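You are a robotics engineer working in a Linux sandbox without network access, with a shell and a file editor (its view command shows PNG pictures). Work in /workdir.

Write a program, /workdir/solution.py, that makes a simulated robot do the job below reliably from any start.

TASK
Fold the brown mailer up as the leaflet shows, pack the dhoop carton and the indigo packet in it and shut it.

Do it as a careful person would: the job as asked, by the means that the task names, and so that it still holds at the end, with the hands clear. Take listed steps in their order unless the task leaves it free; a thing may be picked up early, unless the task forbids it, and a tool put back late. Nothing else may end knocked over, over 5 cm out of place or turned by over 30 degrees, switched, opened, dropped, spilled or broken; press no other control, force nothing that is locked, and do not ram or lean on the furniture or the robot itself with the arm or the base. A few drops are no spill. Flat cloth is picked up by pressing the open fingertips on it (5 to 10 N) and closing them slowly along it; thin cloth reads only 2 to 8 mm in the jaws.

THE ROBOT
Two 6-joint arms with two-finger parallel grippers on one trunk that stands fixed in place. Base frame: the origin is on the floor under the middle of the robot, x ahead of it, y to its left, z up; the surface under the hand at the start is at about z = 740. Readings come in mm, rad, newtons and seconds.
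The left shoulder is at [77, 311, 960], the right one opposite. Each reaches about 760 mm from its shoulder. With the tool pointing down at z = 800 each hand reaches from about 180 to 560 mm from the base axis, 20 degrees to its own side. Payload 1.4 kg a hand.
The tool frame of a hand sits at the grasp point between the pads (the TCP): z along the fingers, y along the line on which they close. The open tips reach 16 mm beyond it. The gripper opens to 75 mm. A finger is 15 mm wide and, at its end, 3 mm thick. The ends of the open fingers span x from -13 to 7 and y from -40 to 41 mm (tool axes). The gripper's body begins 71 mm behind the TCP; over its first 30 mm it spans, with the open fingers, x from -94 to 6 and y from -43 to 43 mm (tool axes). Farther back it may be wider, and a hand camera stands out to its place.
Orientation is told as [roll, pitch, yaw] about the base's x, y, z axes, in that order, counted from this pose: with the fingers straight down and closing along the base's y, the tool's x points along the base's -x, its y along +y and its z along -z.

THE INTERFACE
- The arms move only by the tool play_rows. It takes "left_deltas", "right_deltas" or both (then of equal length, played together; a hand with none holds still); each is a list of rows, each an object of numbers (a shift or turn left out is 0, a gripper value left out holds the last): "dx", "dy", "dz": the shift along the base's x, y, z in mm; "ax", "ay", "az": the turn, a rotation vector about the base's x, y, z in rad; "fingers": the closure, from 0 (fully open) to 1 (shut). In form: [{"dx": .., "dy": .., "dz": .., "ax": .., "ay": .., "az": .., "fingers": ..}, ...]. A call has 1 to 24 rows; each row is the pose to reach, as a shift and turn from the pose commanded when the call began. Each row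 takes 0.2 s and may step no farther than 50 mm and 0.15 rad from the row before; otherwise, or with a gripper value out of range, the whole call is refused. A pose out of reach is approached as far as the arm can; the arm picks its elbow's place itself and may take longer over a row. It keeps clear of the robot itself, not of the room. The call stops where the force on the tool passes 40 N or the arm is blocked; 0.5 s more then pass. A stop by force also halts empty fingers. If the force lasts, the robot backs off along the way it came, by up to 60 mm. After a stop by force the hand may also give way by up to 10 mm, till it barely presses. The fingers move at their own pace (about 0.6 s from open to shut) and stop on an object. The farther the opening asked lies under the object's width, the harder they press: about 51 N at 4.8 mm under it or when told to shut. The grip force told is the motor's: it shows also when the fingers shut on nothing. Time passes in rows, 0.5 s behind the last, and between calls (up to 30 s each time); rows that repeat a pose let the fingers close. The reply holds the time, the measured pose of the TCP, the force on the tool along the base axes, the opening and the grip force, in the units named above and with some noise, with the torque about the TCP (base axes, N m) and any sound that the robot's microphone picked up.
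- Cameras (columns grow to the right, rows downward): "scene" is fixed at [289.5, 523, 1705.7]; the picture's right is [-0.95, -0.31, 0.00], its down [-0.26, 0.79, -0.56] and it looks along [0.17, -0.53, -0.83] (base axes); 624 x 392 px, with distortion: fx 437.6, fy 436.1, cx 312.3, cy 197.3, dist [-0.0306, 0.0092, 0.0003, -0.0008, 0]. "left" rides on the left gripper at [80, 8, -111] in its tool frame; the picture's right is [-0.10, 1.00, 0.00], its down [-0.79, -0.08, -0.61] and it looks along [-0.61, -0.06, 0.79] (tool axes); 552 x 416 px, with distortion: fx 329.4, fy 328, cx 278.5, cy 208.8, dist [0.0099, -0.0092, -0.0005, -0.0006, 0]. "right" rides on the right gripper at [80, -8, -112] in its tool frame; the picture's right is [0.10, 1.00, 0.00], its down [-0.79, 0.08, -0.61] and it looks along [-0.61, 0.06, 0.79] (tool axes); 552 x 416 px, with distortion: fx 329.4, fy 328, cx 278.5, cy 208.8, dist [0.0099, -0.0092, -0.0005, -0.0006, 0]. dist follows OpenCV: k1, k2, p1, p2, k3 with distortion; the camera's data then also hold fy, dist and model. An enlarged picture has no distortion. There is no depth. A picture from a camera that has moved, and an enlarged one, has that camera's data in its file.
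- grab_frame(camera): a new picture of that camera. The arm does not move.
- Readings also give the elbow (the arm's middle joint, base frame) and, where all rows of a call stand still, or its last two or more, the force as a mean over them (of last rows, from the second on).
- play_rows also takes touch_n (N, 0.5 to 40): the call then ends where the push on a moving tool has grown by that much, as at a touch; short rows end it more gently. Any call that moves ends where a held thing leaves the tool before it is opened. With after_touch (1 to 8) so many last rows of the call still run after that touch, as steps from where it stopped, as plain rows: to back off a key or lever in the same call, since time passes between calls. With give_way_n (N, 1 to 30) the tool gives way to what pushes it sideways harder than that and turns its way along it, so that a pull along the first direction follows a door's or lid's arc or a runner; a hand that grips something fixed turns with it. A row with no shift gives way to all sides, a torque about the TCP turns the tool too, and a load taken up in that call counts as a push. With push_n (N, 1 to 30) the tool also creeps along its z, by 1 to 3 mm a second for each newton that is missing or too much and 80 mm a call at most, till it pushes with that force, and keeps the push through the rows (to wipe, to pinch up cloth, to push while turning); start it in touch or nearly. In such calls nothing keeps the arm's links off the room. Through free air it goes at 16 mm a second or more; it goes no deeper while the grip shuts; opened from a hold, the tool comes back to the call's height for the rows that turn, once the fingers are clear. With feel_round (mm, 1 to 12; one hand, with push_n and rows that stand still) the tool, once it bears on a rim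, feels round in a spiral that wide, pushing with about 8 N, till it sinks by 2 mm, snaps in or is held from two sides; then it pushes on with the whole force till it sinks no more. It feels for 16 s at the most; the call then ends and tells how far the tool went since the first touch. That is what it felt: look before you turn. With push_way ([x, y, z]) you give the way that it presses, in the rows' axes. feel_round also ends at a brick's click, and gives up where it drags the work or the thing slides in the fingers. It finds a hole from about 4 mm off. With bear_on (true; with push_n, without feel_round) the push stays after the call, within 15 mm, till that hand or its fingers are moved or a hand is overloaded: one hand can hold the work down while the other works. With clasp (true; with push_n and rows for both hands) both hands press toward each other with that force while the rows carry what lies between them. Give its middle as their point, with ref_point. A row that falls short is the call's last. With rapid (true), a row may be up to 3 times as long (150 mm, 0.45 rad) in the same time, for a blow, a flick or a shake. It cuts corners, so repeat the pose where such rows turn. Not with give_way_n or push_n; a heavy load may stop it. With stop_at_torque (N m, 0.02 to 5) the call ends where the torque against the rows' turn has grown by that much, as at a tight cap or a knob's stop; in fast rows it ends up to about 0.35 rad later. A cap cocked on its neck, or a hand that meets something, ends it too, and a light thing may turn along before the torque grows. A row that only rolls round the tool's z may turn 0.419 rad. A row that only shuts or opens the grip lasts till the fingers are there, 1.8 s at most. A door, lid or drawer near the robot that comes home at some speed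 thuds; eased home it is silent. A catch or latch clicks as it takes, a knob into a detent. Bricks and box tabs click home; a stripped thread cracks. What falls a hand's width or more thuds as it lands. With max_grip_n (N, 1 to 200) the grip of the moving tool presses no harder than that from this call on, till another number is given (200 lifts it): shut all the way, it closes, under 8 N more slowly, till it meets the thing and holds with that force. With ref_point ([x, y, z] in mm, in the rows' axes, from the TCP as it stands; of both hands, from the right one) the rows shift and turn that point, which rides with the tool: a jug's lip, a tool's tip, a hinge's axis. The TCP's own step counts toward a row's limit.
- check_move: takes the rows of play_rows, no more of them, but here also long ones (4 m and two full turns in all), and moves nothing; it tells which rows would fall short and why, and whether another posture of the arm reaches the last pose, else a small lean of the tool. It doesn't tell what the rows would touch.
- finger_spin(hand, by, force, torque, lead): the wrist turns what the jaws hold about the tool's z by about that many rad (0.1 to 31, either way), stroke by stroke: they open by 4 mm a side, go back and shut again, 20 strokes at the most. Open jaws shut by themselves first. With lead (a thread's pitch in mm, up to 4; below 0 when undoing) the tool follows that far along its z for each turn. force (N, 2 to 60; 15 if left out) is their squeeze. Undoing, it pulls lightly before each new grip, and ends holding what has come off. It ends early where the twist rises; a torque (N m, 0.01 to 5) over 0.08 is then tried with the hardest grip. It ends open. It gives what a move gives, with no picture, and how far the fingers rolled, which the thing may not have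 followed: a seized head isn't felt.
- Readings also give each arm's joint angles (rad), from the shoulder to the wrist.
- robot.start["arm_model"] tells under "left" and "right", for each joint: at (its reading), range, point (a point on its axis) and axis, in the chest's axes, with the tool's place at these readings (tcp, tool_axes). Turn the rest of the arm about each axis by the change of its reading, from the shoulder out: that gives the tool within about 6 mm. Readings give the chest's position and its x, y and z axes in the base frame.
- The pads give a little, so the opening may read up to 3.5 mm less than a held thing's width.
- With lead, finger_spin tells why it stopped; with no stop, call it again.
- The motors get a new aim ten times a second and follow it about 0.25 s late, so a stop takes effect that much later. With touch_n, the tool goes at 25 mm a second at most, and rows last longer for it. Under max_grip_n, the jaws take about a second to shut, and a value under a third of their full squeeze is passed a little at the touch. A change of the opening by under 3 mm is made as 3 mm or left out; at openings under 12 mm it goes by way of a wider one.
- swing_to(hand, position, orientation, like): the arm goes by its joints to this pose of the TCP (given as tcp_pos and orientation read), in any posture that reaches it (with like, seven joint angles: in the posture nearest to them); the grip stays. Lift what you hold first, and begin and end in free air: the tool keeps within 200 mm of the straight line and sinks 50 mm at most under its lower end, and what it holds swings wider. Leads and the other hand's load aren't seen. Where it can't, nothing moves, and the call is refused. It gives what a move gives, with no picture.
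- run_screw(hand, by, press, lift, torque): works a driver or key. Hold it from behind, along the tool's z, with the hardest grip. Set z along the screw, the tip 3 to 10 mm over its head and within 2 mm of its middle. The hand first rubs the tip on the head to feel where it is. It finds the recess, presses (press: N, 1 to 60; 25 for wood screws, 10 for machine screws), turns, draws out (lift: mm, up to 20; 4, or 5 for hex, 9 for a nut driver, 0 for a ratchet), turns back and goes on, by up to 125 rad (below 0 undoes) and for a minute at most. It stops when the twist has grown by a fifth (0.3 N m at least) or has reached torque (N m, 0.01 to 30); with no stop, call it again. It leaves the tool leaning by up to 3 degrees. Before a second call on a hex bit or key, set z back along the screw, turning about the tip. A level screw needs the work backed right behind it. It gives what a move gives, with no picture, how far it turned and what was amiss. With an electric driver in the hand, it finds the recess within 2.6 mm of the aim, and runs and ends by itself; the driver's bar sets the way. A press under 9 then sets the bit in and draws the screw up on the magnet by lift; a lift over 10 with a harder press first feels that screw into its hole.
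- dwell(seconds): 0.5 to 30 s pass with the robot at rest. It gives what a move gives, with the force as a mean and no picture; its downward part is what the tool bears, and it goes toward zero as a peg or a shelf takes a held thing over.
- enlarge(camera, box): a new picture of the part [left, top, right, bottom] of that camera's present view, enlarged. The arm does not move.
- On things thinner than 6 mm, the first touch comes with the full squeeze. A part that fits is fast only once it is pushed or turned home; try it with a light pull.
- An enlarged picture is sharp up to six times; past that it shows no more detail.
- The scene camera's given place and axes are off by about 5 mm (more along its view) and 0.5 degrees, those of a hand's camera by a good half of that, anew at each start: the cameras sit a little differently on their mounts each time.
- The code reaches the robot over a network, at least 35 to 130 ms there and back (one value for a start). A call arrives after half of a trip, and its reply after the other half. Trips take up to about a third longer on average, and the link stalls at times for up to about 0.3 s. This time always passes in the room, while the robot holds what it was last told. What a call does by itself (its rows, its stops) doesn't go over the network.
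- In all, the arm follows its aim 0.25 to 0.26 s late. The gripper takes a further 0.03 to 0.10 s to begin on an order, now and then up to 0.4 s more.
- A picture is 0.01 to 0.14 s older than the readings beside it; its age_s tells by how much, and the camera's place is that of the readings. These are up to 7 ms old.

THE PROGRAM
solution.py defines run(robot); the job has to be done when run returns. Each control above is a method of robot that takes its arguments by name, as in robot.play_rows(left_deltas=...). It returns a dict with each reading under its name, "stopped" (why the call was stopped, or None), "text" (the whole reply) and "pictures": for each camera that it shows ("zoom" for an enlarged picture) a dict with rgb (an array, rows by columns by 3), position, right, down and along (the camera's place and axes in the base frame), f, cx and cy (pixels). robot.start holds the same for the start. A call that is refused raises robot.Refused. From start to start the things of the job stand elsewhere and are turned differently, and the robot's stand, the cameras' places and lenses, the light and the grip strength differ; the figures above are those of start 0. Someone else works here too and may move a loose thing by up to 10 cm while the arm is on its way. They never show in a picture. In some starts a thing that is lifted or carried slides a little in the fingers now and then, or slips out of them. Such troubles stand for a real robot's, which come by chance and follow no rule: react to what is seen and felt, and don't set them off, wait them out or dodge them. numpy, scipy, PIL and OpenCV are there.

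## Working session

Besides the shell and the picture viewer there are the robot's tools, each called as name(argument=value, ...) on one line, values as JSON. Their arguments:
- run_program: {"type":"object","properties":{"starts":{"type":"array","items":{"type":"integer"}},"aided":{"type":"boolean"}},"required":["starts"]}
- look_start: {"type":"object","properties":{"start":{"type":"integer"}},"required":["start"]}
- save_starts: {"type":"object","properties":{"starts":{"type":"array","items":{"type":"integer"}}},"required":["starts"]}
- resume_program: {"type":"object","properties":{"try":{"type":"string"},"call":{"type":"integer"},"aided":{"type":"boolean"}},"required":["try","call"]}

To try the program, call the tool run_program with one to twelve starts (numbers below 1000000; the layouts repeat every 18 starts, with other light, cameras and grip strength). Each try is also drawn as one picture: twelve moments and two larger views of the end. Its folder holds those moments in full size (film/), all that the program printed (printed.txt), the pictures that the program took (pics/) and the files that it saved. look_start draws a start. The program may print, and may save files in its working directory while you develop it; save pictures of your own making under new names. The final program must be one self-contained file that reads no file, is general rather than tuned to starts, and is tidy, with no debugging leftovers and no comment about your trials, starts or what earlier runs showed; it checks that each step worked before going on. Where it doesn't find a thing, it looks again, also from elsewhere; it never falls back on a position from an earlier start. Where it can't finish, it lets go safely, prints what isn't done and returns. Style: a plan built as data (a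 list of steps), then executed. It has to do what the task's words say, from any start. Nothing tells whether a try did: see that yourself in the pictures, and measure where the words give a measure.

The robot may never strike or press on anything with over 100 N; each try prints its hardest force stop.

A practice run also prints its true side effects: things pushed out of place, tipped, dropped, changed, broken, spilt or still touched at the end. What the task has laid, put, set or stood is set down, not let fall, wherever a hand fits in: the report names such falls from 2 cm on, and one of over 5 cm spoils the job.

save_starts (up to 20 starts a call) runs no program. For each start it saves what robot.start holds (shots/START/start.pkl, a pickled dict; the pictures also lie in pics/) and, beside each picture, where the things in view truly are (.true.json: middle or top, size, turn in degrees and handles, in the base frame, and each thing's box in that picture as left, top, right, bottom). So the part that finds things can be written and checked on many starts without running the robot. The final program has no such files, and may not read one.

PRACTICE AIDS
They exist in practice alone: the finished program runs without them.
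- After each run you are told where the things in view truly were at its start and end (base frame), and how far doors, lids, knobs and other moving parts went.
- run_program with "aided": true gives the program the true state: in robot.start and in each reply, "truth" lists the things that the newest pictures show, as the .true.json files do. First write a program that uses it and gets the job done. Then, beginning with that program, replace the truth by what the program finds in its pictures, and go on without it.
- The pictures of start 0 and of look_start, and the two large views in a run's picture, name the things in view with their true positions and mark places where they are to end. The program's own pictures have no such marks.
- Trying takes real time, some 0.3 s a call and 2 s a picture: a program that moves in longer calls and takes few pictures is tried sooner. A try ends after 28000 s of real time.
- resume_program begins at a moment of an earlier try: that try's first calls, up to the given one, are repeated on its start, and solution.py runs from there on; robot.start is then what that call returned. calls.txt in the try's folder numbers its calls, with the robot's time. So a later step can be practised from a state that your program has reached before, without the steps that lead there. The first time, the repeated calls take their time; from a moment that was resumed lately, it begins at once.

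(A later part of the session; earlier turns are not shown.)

resume_program(try="runs/052_start5", call=161, aided=true)

```text
start 5: the program ran to its end; ended at 407 s after 51 calls; force stops 0; side effects: order box right inner is still touched; order box left side is still touched; order box left inner is still touched; picture: runs/054_start5/film.png
truly, at the start (base frame, mm): brown mailer middle [393.0, 37.0, 741.0], turned -84.0 degrees; dhoop carton middle [391.0, 367.0, 749.0], turned 173.0 degrees; brown mailer inside top [397.0, 37.0, 743.0], turned -84.0 degrees; indigo packet middle [427.0, -303.0, 751.0], turned -109.0 degrees; brown mailer left wall top middle [376.0, 198.0, 741.0], turned to 0.0 degrees (shut 90.0, open 0.0); brown mailer left inner wall middle [373.0, 233.0, 741.0], turned to 0.0 degrees (shut 90.0, open 0.0); brown mailer left outer wall middle [380.0, 162.0, 741.0], turned to -0.0 degrees (shut 90.0, open 0.0); brown mailer left front ear middle [294.0, 142.0, 741.0], turned to -0.0 degrees (shut 90.0, open 0.0); brown mailer right front ear middle [317.0, -86.0, 741.0], turned to -0.0 degrees (shut 90.0, open 0.0); brown mailer left back ear middle [468.0, 160.0, 741.0], turned to 0.0 degrees (shut 90.0, open 0.0); brown mailer front wall middle [304.0, 28.0, 741.0], turned to 0.0 degrees (shut 90.0, open 0.0); brown mailer right outer wall middle [406.0, -88.0, 741.0], turned to -0.0 degrees (shut 90.0, open 0.0); brown mailer right wall top middle [409.0, -124.0, 741.0], turned to 0.0 degrees (shut 90.0, open 0.0); brown mailer right inner wall middle [413.0, -159.0, 741.0], turned to 0.0 degrees (shut 90.0, open 0.0); brown mailer back wall middle [481.0, 46.0, 741.0], turned to -0.0 degrees (shut 90.0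, open 0.0); brown mailer left lid wing middle [558.0, 161.0, 741.0], turned to 0.0 degrees (shut 90.0, open 0.0)
truly, at the end (base frame, mm): brown mailer middle [389.0, -4.0, 741.0], turned -88.0 degrees; dhoop carton middle [391.0, 367.0, 749.0], turned 173.0 degrees; brown mailer inside top [393.0, -3.0, 743.0], turned -88.0 degrees; indigo packet middle [427.0, -303.0, 751.0], turned -109.0 degrees; brown mailer right inner wall middle [395.0, -182.0, 771.0], turned to 59.3 degrees (shut 90.0, open 0.0); brown mailer left wall top middle [385.0, 89.0, 810.0], turned to 29.3 degrees (shut 90.0, open 0.0); brown mailer left inner wall middle [386.0, 66.0, 788.0], turned to 110.6 degrees (shut 90.0, open 0.0); brown mailer left outer wall middle [385.0, 90.0, 774.0], turned to 89.4 degrees (shut 90.0, open 0.0); brown mailer left front ear middle [342.0, 85.0, 779.0], turned to 89.3 degrees (shut 90.0, open 0.0); brown mailer right wall top middle [394.0, -165.0, 742.0], turned to 5.8 degrees (shut 90.0, open 0.0); brown mailer left back ear middle [431.0, 88.0, 780.0], turned to 89.3 degrees (shut 90.0, open 0.0); brown mailer right outer wall middle [393.0, -130.0, 741.0], turned to -0.0 degrees (shut 90.0, open 0.0); brown mailer right back ear middle [437.0, -93.0, 780.0], turned to 86.2 degrees (shut 90.0, open 0.0); brown mailer right front ear middle [348.0, -97.0, 779.0], turned to 86.4 degrees (shut 90.0, open 0.0); brown mailer front wall middle [321.0, -6.0, 772.0], turned to 70.1 degrees (shut 90.0, open 0.0); brown mailer back wall middle [458.0, -1.0, 772.0], turned to 67.1 degrees (shut 90.0, open 0.0)
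truly, parts that move: brown mailer left wall top turns from 90 (shut) to 0 (open) degrees: 0 at the start, -0.4 to 47.5 on the way, 29.3 at the end; brown mailer left inner wall turns from 90 (shut) to 0 (open) degrees: 0 at the start, 0 to 110.6 on the way, 110.6 at the end; brown mailer left outer wall turns from 90 (shut) to 0 (open) degrees: -0 at the start, -0 to 100 on the way, 89.4 at the end; brown mailer left front ear turns from 90 (shut) to 0 (open) degrees: -0 at the start, -0 to 131.3 on the way, 89.3 at the end; brown mailer right front ear turns from 90 (shut) to 0 (open) degrees: -0 at the start, -0 to 86.5 on the way, 86.4 at the end; brown mailer left back ear turns from 90 (shut) to 0 (open) degrees: 0 at the start, 0 to 129.6 on the way, 89.3 at the end; brown mailer front wall turns from 90 (shut) to 0 (open) degrees: 0 at the start, 0 to 76.5 on the way, 70.1 at the end; brown mailer right outer wall turns from 90 (shut) to 0 (open) degrees: -0 at the start, -0 to 0.6 on the way, -0 at the end
CRASH Trouble('the left hand holds 23.1 mm')
```

```bash
cd /workdir; ./lg "" "File|\^\^|^    [a-z]+[^v] |mv.*(raise_outer|hold_flaps|fold_wing|shut_lid|roll_inner)" | sed -E 's/fold_side\///; s/ (lfe|lbe|rfe|rbe|lw|rw|L)=[^ ]*//g' | head -90
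```

```text
### runs/054_start5
== fold the left side wall call 161 t=358 real 0
   spy  388,-3,-0 y2.3 p0 r-0 F=76 lt=7 li=58 ri=34
   spy  388,-3,-0 y2.3 p0 r-0 F=76 lt=7 li=58 ri=34
   spy  388,-3,0 y2.3 p-0 r-0 F=76 lt=7 li=58 rt=6 ri=59
   spy  388,-3,0 y2.3 p-0 r-0 F=76 lt=7 li=58 rt=6 ri=59
    mv 168 fold_side
 look 170 fold_side q0.83 n332 err[0.5 2.9 1.1] 388,-3,0 y2.3 p-0 r-0 F=76 lt=7(-7) li=58(+10) rt=6(-6) ri=59(+8)
   spy  389,-3,-0 y2.2 p0 r0 F=76 B=76 lo=83 li=23 rt=6 ri=59
   spy wait 389,-3,-0 y2.2 p0 r0 F=76 B=76 lo=83 li=23 rt=6 ri=59
   spy  389,-3,0 y2.2 p0 r0 lo=42 li=36 rt=6 ri=59
   spy  389,-3,-0 y2.2 p0 r0 lo=42 li=34 rt=6 ri=59
   spy  389,-3,-0 y2.2 p0 r0 lo=42 li=34 rt=6 ri=59
   spy  389,-3,-0 y2.2 p0 r0 lo=42 li=34 rt=6 ri=59
 look 184 raise_outer_wall q0.82 n646 err[-0.3 4.0 1.0] 388,-3,-0 y2.2 p0 r0 lo=42 li=34 rt=6(-6) ri=59(+8)
   spy  389,-3,-0 y2.2 p0 r0 lo=42 li=34 rt=6 ri=59
   spy  389,-3,-0 y2.2 p0 r0 lo=42 li=34 rt=6 ri=59
   spy  389,-3,0 y2.2 p0 r0 F=76 lo=87 li=34 rt=6 ri=59
   spy  388,-3,-0 y2.2 p0 r-0 F=76 lo=94 lt=9 li=44 rt=6 ri=59
   spy  388,-3,-0 y2.2 p0 r0 F=76 lo=96 lt=12 li=48 rt=6 ri=59
   spy  388,-3,-0 y2.1 p0 r0 F=74 lo=99 lt=16 li=53 rt=6 ri=59
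   spy  388,-3,-0 y2.1 p-0 r0 F=72 B=71 lo=100 lt=22 li=55 rt=6 ri=59
   spy  388,-3,-0 y2.1 p0 r-0 F=70 B=69 lo=99 lt=48 li=55 rt=6 ri=59
   spy  388,-3,-0 y2.1 p-0 r0 F=70 B=68 lo=97 lt=38 li=47 rt=6 ri=59
   spy  388,-3,-0 y2.2 p0 r0 F=70 B=68 lo=95 lt=46 li=67 rt=6 ri=59
   spy  388,-4,-1 y2.2 p0 r0 F=70 B=67 lo=93 lt=29 li=102 rt=6 ri=59
   spy  388,-4,-0 y2.1 p-0 r-0 F=70 B=67 lo=91 lt=29 li=108 rt=6 ri=59
   spy  388,-4,-1 y2.1 p0 r-0 F=70 B=67 lo=89 lt=29 li=110 rt=6 ri=59
   spy  388,-4,-0 y2.1 p0 r-0 F=70 B=67 lo=89 lt=29 li=111 rt=6 ri=59
CRASH Proxy(robot))
    step.act(job)
    roll_inner_wall(job, side)
    hands.check_grip([side], 6, 12)
<run_path>.Trouble: the left hand holds 23.1 mm

end real 114
```

```bash
cd /workdir && wc -l src/*.py && cat b
```

```text
  184 src/a_geometry.py
  270 src/b_arms.py
  269 src/c_vision.py
   65 src/d_calibration.py
   53 src/e_items.py
  135 src/f_job.py
   63 src/g_survey.py
  164 src/h_walls.py
  146 src/i_sides.py
  110 src/k_lid.py
   46 src/z_plan.py
 1505 total
#!/usr/bin/env python3
"""./b [final] [runs/0xx:step words] [key=value ...]  builds solution.py"""
import sys,glob,pickle,os
os.chdir('/workdir'); src=''.join(open(f).read() for f in sorted(glob.glob('src/[a-z]_*.py'))).rstrip()+'\n'; opt={}; state=None
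for a in sys.argv[1:]:
    if '=' in a: k,v=a.split('=',1); opt[k]=int(v) if v.isdigit() else v
    elif ':' in a:
        d,n=a.split(':'); d=glob.glob(d+'*')[0]; state=[m for k,m in pickle.load(open(d+'/state.pkl','rb')).items() if n in k][0]; print('resume',d,state['calls'],state['name'])
if 'final' not in sys.argv: src+=f'OPT={opt!r}\nSTATE={state!r}\n'+open('dev/wrap.py').read()
open('solution.py','w').write(src)
```

```bash
cd /workdir && cat src/a_geometry.py src/b_arms.py
```

```text
"""Fold the brown mailer, pack the dhoop carton and the indigo packet in it, and shut it.

The hand cameras are first calibrated on the flat blank. From then on a hinged model of the mailer is
fitted to their pictures between the moves, and every move is laid out on that model. Card springs back
by about two fifths, so each crease is folded well past its final angle and held there for a while.

Lengths are in mm, forces in N and angles in degrees (joint angles in rad).
"""
import re
from copy import copy
from dataclasses import dataclass, replace
from functools import cached_property, partial
from itertools import combinations_with_replacement, product
from typing import Callable

import cv2
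import numpy as np
from scipy.optimize import least_squares
from scipy.spatial.transform import Rotation

TABLE = 740.0
SIDES = {'left': 1, 'right': -1}
OTHER = {'left': 'right', 'right': 'left'}


class Trouble(Exception):
    """Something did not go as it should; the step is begun anew."""


# ---------------------------------------------------------------------------------------------------
# Vectors and poses
# ---------------------------------------------------------------------------------------------------

def vec(*values):
    return np.array(values, float)


X, Y, Z = np.eye(3)


def sin(degrees):
    return np.sin(np.radians(degrees))


def cos(degrees):
    return np.cos(np.radians(degrees))


def rotation(vector):
    return cv2.Rodrigues(np.array(vector, float))[0]


def rotation_vector(turn):
    return Rotation.from_matrix(turn).as_rotvec()


def about(axis, degrees):
    return rotation(np.radians(degrees) * np.asarray(axis, float))


def pose(turn=np.eye(3), point=(0, 0, 0)):
    matrix = np.eye(4)
    matrix[:3, :3], matrix[:3, 3] = turn, point
    return matrix


def swing(turn, centre):
    """The pose that turns things about `centre`."""
    return pose(turn, centre - turn @ centre)


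def apply(matrix, points):
    return np.asarray(points, float) @ matrix[:3, :3].T + matrix[:3, 3]


def difference(target, source):
    """Shift and rotation vector, in base axes, that take one pose to another."""
    return np.r_[target[:3, 3] - source[:3, 3], rotation_vector(target[:3, :3] @ source[:3, :3].T)]


def nudged(source, twist):
    return pose(rotation(twist[3:]) @ source[:3, :3], source[:3, 3] + twist[:3])


def corners(*spans):
    return np.array(list(product(*spans)), float)


# ---------------------------------------------------------------------------------------------------
# The mailer. Its own axes start at the middle of its floor: u toward the lid, v to the left.
# ---------------------------------------------------------------------------------------------------

HALF_CARD = 1.5
FLOOR_U, LID_U, FLAP_U = 56.4, 121.5, 230.8
EAR_V, WING_V, OUTER_V, TOP_V, INNER_V, END_V = 90.0, 82.2, 93.3, 158.4, 165.1, 226.5


@dataclass
class Panel:
    parent: str
    crease: tuple
    outward: tuple
    outline: list


def blank_panels():
    def whole(half):
        return half + [(u, -v) for u, v in reversed(half) if v]

    panels = {
        'floor': Panel('', (0, 0), (0, 0), whole([(-FLOOR_U, OUTER_V), (FLOOR_U, OUTER_V)])),
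        'front': Panel('floor', (-FLOOR_U, 0), (-1, 0), whole(
            [(-111, 0), (-113, 6), (-117, 9.5), (-121.4, 10.5), (-121.4, EAR_V), (-FLOOR_U, EAR_V)])),
        'back': Panel('floor', (FLOOR_U, 0), (1, 0), whole([(FLOOR_U, EAR_V), (LID_U, EAR_V)])),
        'lid': Panel('back', (LID_U, 0), (1, 0), whole([(LID_U, WING_V), (FLAP_U, WING_V)])),
        'flap': Panel('lid', (FLAP_U, 0), (1, 0), whole(
            [(FLAP_U, 77), (266, 77), (274.5, 75.3), (281.5, 70.6), (286.3, 63.5), (288, 55)])),
    }
    ear = [(119.4, EAR_V), (117.5, 117), (103.5, 141.5), (63, 141.5), (59.3, 137.5), (59.3, EAR_V)]
    wing = [(123.5, WING_V), (125, 91), (129, 101), (135.5, 110), (144, 118.5), (155, 127.5),
            (169.5, 137.5), (203.5, 137.5), (222.8, WING_V)]
    for side, sign in SIDES.items():
        for name, parent, outline in (
                ('front_ear', 'front', [(-u, v) for u, v in ear]),
                ('back_ear', 'back', ear),
                ('wing', 'lid', wing),
                ('outer', 'floor', [(-57.5, OUTER_V), (-57.5, TOP_V), (57.5, TOP_V), (57.5, OUTER_V)]),
                ('top', f'{side}_outer', [(-53.3, TOP_V), (-53.1, INNER_V), (53.1, INNER_V), (53.3, TOP_V)]),
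                ('inner', f'{side}_top', [(-53.1, INNER_V), (-50.5, END_V), (50.5, END_V), (53.1, INNER_V)])):
            panels[f'{side}_{name}'] = Panel(parent, (0, sign * outline[0][1]), (0, sign),
                                             [(u, sign * v) for u, v in outline])
    return panels


PANELS = blank_panels()
INDEX = {name: index for index, name in enumerate(PANELS)}
CREASES = list(PANELS)[1:]
PLACE = ['x', 'y', 'z', 'yaw', 'pitch', 'roll']


class Shape(dict):
    """Where the mailer lies and how far each panel is folded up from its parent.

    A pitch above 0 lifts the front about the back crease, one below 0 the back about the front crease.
    """

    @classmethod
    def flat(cls, **place):
        return cls(dict.fromkeys(PLACE + CREASES, 0.0), **place)

    def but(self, side=None, **changes):
        """A changed copy; with `side`, plain names like `inner` mean that side's panel."""
        return Shape(self, **{name if name in self else f'{side}_{name}': value
                              for name, value in changes.items()})

    @cached_property
    def ground(self):
        """The mailer's level frame on the table."""
        return pose(about(Z, self['yaw']), (self['x'], self['y'], TABLE))

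    @cached_property
    def frames(self):
        """For each panel, the pose that takes points of the flat blank to the base frame."""
        pivot = vec(FLOOR_U * np.sign(self['pitch']), 0, HALF_CARD)
        frames = [self.ground @ pose(about(X, self['roll']), self['z'] * Z) @ swing(about(Y, self['pitch']), pivot)]
        for name in CREASES:
            panel = PANELS[name]
            turn = about((panel.outward[1], -panel.outward[0], 0), self[name])
            frames.append(frames[INDEX[panel.parent]] @ swing(turn, vec(*panel.crease, HALF_CARD)))
        return np.array(frames)

    def frame(self, panel):
        return self.frames[INDEX[panel]]

    def axes(self, panel):
        return self.frame(panel)[:3, :3]

    def point(self, panel, u, v, height=HALF_CARD):
        return apply(self.frame(panel), (u, v, height))

    def outline(self):
        return np.array([self.point(name, u, v) for name, panel in PANELS.items() for u, v in panel.outline])


# ---------------------------------------------------------------------------------------------------
# The arms
# ---------------------------------------------------------------------------------------------------

DOWN = np.diag([-1.0, 1.0, -1.0])
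WIDEST = 75.0
TIP = 16.0
LINK_RADIUS = 36.0
CAMERA, GAZE = vec(80, 0, -111), vec(-0.44, 0, 0.9)  # in the tool frame
JOINTS = [0, 1, 3, 4, 5, 6]
JOINT_STIFFNESS = vec(70, 80, 80, 11, 9, 5)          # N m per rad
SHELF_FRONT, SHELF_TOP = 164.0, 862.0                # the plate that the shoulders stand on
FINGER_SECTIONS = [(TIP, -6, 2), (0, -21, 6), (-20, -39, 14), (-40, -60, 25), (-56, -94, 30)]  # z, least x, depth


def hand_turn(side, lean=0, ahead=0, spin=0):
    """Fingers down, then spun, leant to the hand's own side, and pointed ahead."""
    sign = SIDES[side]
    return about(Y, -ahead) @ about(X, -sign * lean) @ about(Z, sign * spin) @ DOWN


def pointing(along, across):
    """The tool's turn with its z along one direction and its x toward another."""
    z = vec(*along) / np.linalg.norm(along)
    x = vec(*across) - z * (z @ across)
    x /= np.linalg.norm(x)
    return np.column_stack([x, np.cross(z, x), z])


def lookout(side, target, distance=340, lean=30, ahead=-10, spin=0):
    """The aim from which a hand's camera sees `target` well clear of the open fingers."""
    return Aim(target, hand_turn(side, lean, ahead, spin), WIDEST, contact=CAMERA + distance * GAZE)


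def hand_parts(opening):
    """Corner points of the fingers' pieces, the palm, the motor and the camera, in the tool frame."""
    gap = opening / 2
    sections = [corners((x, 6), (gap, gap + depth), (z,)) for z, x, depth in FINGER_SECTIONS]
    fingers = [np.vstack(pair) * (1, sign, 1) for pair in zip(sections, sections[1:]) for sign in (1, -1)]
    return fingers + [corners((-94, 6), (-45, 45), (-88, -58)), corners((-94, 6), (-gap - 30, gap + 30), (-68, -56)),
                      corners((-76, -13), (-31, 31), (-200, -88)), corners((-13, 93), (-20, 20), (-130, -106))]


@dataclass
class Aim:
    """A hand's goal: its `contact` point (tool frame) at `point`, pushing there with `force`."""
    point: np.ndarray
    turn: np.ndarray
    opening: float = None
    force: tuple = (0, 0, 0)
    contact: tuple = (0, 0, 0)

    @property
    def pose(self):
        return pose(self.turn, self.point - self.turn @ self.contact)

    def backed(self, distance):
        return replace(self, point=self.point - distance * self.turn[:, 2])

    def pushing(self, force, at):
        """The same pose, with a force that acts at the point `at`."""
        return replace(self, point=at, force=force, contact=apply(np.linalg.inv(self.pose), at))


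class Arm:
    """Kinematics of one arm. A posture is the true joint angles: the readings plus `offsets`."""

    def __init__(self, side, start):
        model = start['arm_model'][side]
        chest = pose(np.array(start['chest axes']).T, start['chest position'])
        self.home = np.array(model['at'])[JOINTS]
        self.low, self.high = np.array(model['range'])[JOINTS].T
        self.points = apply(chest, model['point'])[JOINTS]
        self.axes = np.array(model['axis'])[JOINTS] @ chest[:3, :3].T
        self.axes /= np.linalg.norm(self.axes, axis=1, keepdims=True)
        self.tool = chest @ pose(Rotation.from_matrix(np.array(model['tool_axes']).T).as_matrix(), model['tcp'])
        self.offsets = np.zeros(6)

    def chain(self, posture):
        """The tool's pose, and a point and the direction of each joint's axis."""
        moved, points, axes = np.eye(4), [], []
        for point, axis, angle in zip(self.points, self.axes, posture - self.home):
            points.append(apply(moved, point))
            axes.append(moved[:3, :3] @ axis)
            moved = moved @ swing(rotation(axis * angle), point)
        return moved @ self.tool, np.array(points), np.array(axes)

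    def forward(self, posture):
        return self.chain(posture)[0]

    def jacobian(self, posture, point):
        _, points, axes = self.chain(posture)
        return np.vstack([np.cross(axes, point - points).T, axes.T])

    def inverse(self, target, posture):
        """The posture nearest to `target` that is found from a given one, and what it misses by."""
        weights = vec(1, 1, 1, 200, 200, 200)
        for _ in range(60):
            reached = self.forward(posture)
            error = difference(target, reached) * weights
            if np.abs(error).max() < 0.02:
                break
            slope = self.jacobian(posture, reached[:3, 3]) * weights[:, None]
            step = np.linalg.solve(slope.T @ slope + 25 * np.eye(6), slope.T @ error)
            posture = np.clip(posture + step * min(1, 0.4 / np.abs(step).max()), self.low, self.high)
        return posture, np.linalg.norm(error)

    def posture_for(self, aim):
        x, y, _ = aim.pose[:3, 3] - self.points[0]
        for roll in (0, -1.5, 1.5):
            posture, miss = self.inverse(aim.pose, vec(np.arctan2(y, x), 0.5, 1.5, 1, 1.57, roll))
            if miss < 1:
                break
        return posture, miss

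    def forearm(self, posture):
        """Points along the middle of the links from the elbow to the wrist."""
        tool, joints, _ = self.chain(posture)
        wrist = apply(tool, (-45, 0, -166))
        return np.array([joints[2], joints[3], wrist + 1.5 * (joints[4] - wrist), wrist])

    def room(self, aim):
        """How easily an aim is taken: the least of its margins to the joints' ends and to the shelf."""
        posture, miss = self.posture_for(aim)
        if miss > 1:
            return -miss - 30
        outmost = np.vstack([apply(aim.pose, np.vstack(hand_parts(WIDEST))), self.forearm(posture) - LINK_RADIUS])
        return min(np.degrees(np.minimum(posture - self.low, self.high - posture)).min(),
                   np.maximum(outmost[:, 0] - SHELF_FRONT, outmost[:, 2] - SHELF_TOP).min() / 2)

    def easiest(self, choices, aims):
        """The first choice whose aims are all easy to take, or else the least hard one."""
        return max(choices, key=lambda choice: min(7, *map(self.room, aims(choice))))

    def command(self, posture, aim):
        """The pose to ask for: the soft joints must be aimed beyond the posture to give the force."""
        torques = self.jacobian(posture, aim.point)[:3].T @ aim.force / 1000
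        return self.forward(posture + torques / JOINT_STIFFNESS - self.offsets)


class Hands:
    """Plays aims on the robot and keeps its last readings."""

    def __init__(self, robot):
        self.robot = robot
        self.arms = {side: Arm(side, robot.start) for side in SIDES}
        self.readings = robot.start
        self.commanded = {side: arm.tool for side, arm in self.arms.items()}
        self.unsure = set()
        self.clicks = 0

    def read_pose(self, side):
        turn = Rotation.from_euler('xyz', self.readings[f'{side}_orientation']).as_matrix() @ DOWN
        return pose(turn, self.readings[f'{side}_tcp_pos'])

    def joints(self, side):
        return np.array(self.readings[f'{side}_joint angles'])[JOINTS]

    def posture(self, side):
        arm = self.arms[side]
        return arm.inverse(self.read_pose(side), self.joints(side))[0] + arm.offsets

    def tool(self, side):
        """Where the tool truly is."""
        return self.arms[side].forward(self.posture(side))

    def here(self, side, opening=None):
        tool = self.tool(side)
        return Aim(tool[:3, 3], tool[:3, :3], opening)

    def opening(self, side):
        return self.readings[f'{side}_width']

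    def parts(self, side):
        """Corner points of the pieces of a hand and of its forearm, in the base frame."""
        tool = self.tool(side)
        ends = self.arms[side].forearm(self.posture(side))[:, None] + LINK_RADIUS * corners(*[(-1, 1)] * 3)
        return ([apply(tool, part) for part in hand_parts(self.opening(side))]
                + [np.vstack(pair) for pair in zip(ends, ends[1:])])

    def wait(self, seconds):
        self.take(self.robot.dwell(seconds=seconds))

    def take(self, reply):
        self.readings = reply
        self.clicks += sum(line.count('click') for line in reply['text'].splitlines() if line.startswith('heard'))
        return reply

    def set_jaws(self, sides, opening, grip=200, rest=1):
        self.play({side: [(self.commanded[side], opening)] for side in sides}, 1, rest, max_grip_n=grip)

    def pinch(self, sides, least=1.0, most=4.5, grip=200):
        """Shuts the jaws and makes sure that something of the right thickness is between them."""
        self.set_jaws(sides, 0, grip, rest=1 if grip > 50 else 8)
        self.check_grip(sides, least, most)

    def check_grip(self, sides, least=1.0, most=4.5):
        for side in sides:
            if not least < self.opening(side) < most:
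                raise Trouble(f'the {side} hand holds {self.opening(side)} mm')

    def move(self, paths, step=40, rest=1, **options):
        """Takes each hand straight from aim to aim, `step` mm a row, and rests at the last."""
        stations = {}
        for side, aims in paths.items():
            arm, posture = self.arms[side], self.posture(side)
            stations[side] = []
            for aim in aims:
                source = arm.forward(posture)
                twist = difference(aim.pose, source)
                for share in np.linspace(0, 1, 2 + int(np.linalg.norm(twist[3:]) / 0.3))[1:]:
                    posture, _ = arm.inverse(nudged(source, twist * share), posture)
                stations[side].append((arm.command(posture, aim), aim.opening))
        self.play(stations, step, rest, **options)

    def travel(self, aims, rest=2):
        """Takes each hand to one aim through free air, joint by joint."""
        stations = {}
        for side, aim in aims.items():
            arm = self.arms[side]
            way = np.linspace(self.posture(side), arm.posture_for(aim)[0], 5)[1:]
            stations[side] = [(arm.command(posture, aim), aim.opening) for posture in way]
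        self.play(stations, 45, rest)
        for side in self.unsure & set(aims):
            self.commanded[side] = self.read_pose(side)
            self.unsure.remove(side)

    def play(self, stations, step, rest, **options):
        rows = {side: [(self.commanded[side], None)] for side in stations}
        for goals in zip(*stations.values()):
            twists = [difference(goal, rows[side][-1][0]) for side, (goal, _) in zip(stations, goals)]
            count = 1 + int(max(max(np.linalg.norm(t[:3]) / step, np.linalg.norm(t[3:]) / 0.13) for t in twists))
            for side, twist, (_, opening) in zip(stations, twists, goals):
                source = rows[side][-1][0]
                rows[side] += [(nudged(source, twist * (k + 1) / count), opening) for k in range(count)]
        rows = {side: path[1:] + path[-1:] * rest for side, path in rows.items()}
        while any(rows.values()):
            deltas = {f'{side}_deltas': [self.row(side, *goal) for goal in path[:24]] for side, path in rows.items()}
            reply = self.take(self.robot.play_rows(**deltas, **options))
            if reply['stopped']:
                self.commanded = {side: self.read_pose(side) for side in SIDES}
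                self.unsure.clear()
                if 'left the tool' not in reply['stopped']:
                    raise Trouble(reply['stopped'])
                done = int(re.search(r'row (\d+)', reply['stopped'])[1]) - 1
                return self.play({side: path[done:] for side, path in rows.items()}, step, 0, **options)
            self.note_commands({side: path[:24] for side, path in rows.items()}, reply['text'])
            rows = {side: path[24:] for side, path in rows.items()}

    def note_commands(self, rows, text):
        """Keeps track of the commanded poses, which stay behind where the last row fell short."""
        failed = []
        for side, path in rows.items():
            self.commanded[side] = path[-1][0]
            short = re.search(rf'{side} hand out of reach[^(]*\b{len(path)} \(.*short by ([\d.]+) mm', text)
            if short:
                self.unsure.add(side)
                if float(short[1]) > 12:
                    self.commanded[side] = self.read_pose(side)
                    failed.append(side)
        if failed:
            raise Trouble(f'the {failed[0]} hand could not get to its aim')

    def row(self, side, goal, opening):
        row = dict(zip(('dx', 'dy', 'dz', 'ax', 'ay', 'az'), difference(goal, self.commanded[side]).tolist()))
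        if opening is not None:
            row['fingers'] = float(np.clip(1 - opening / WIDEST, 0, 1))
        return row
```

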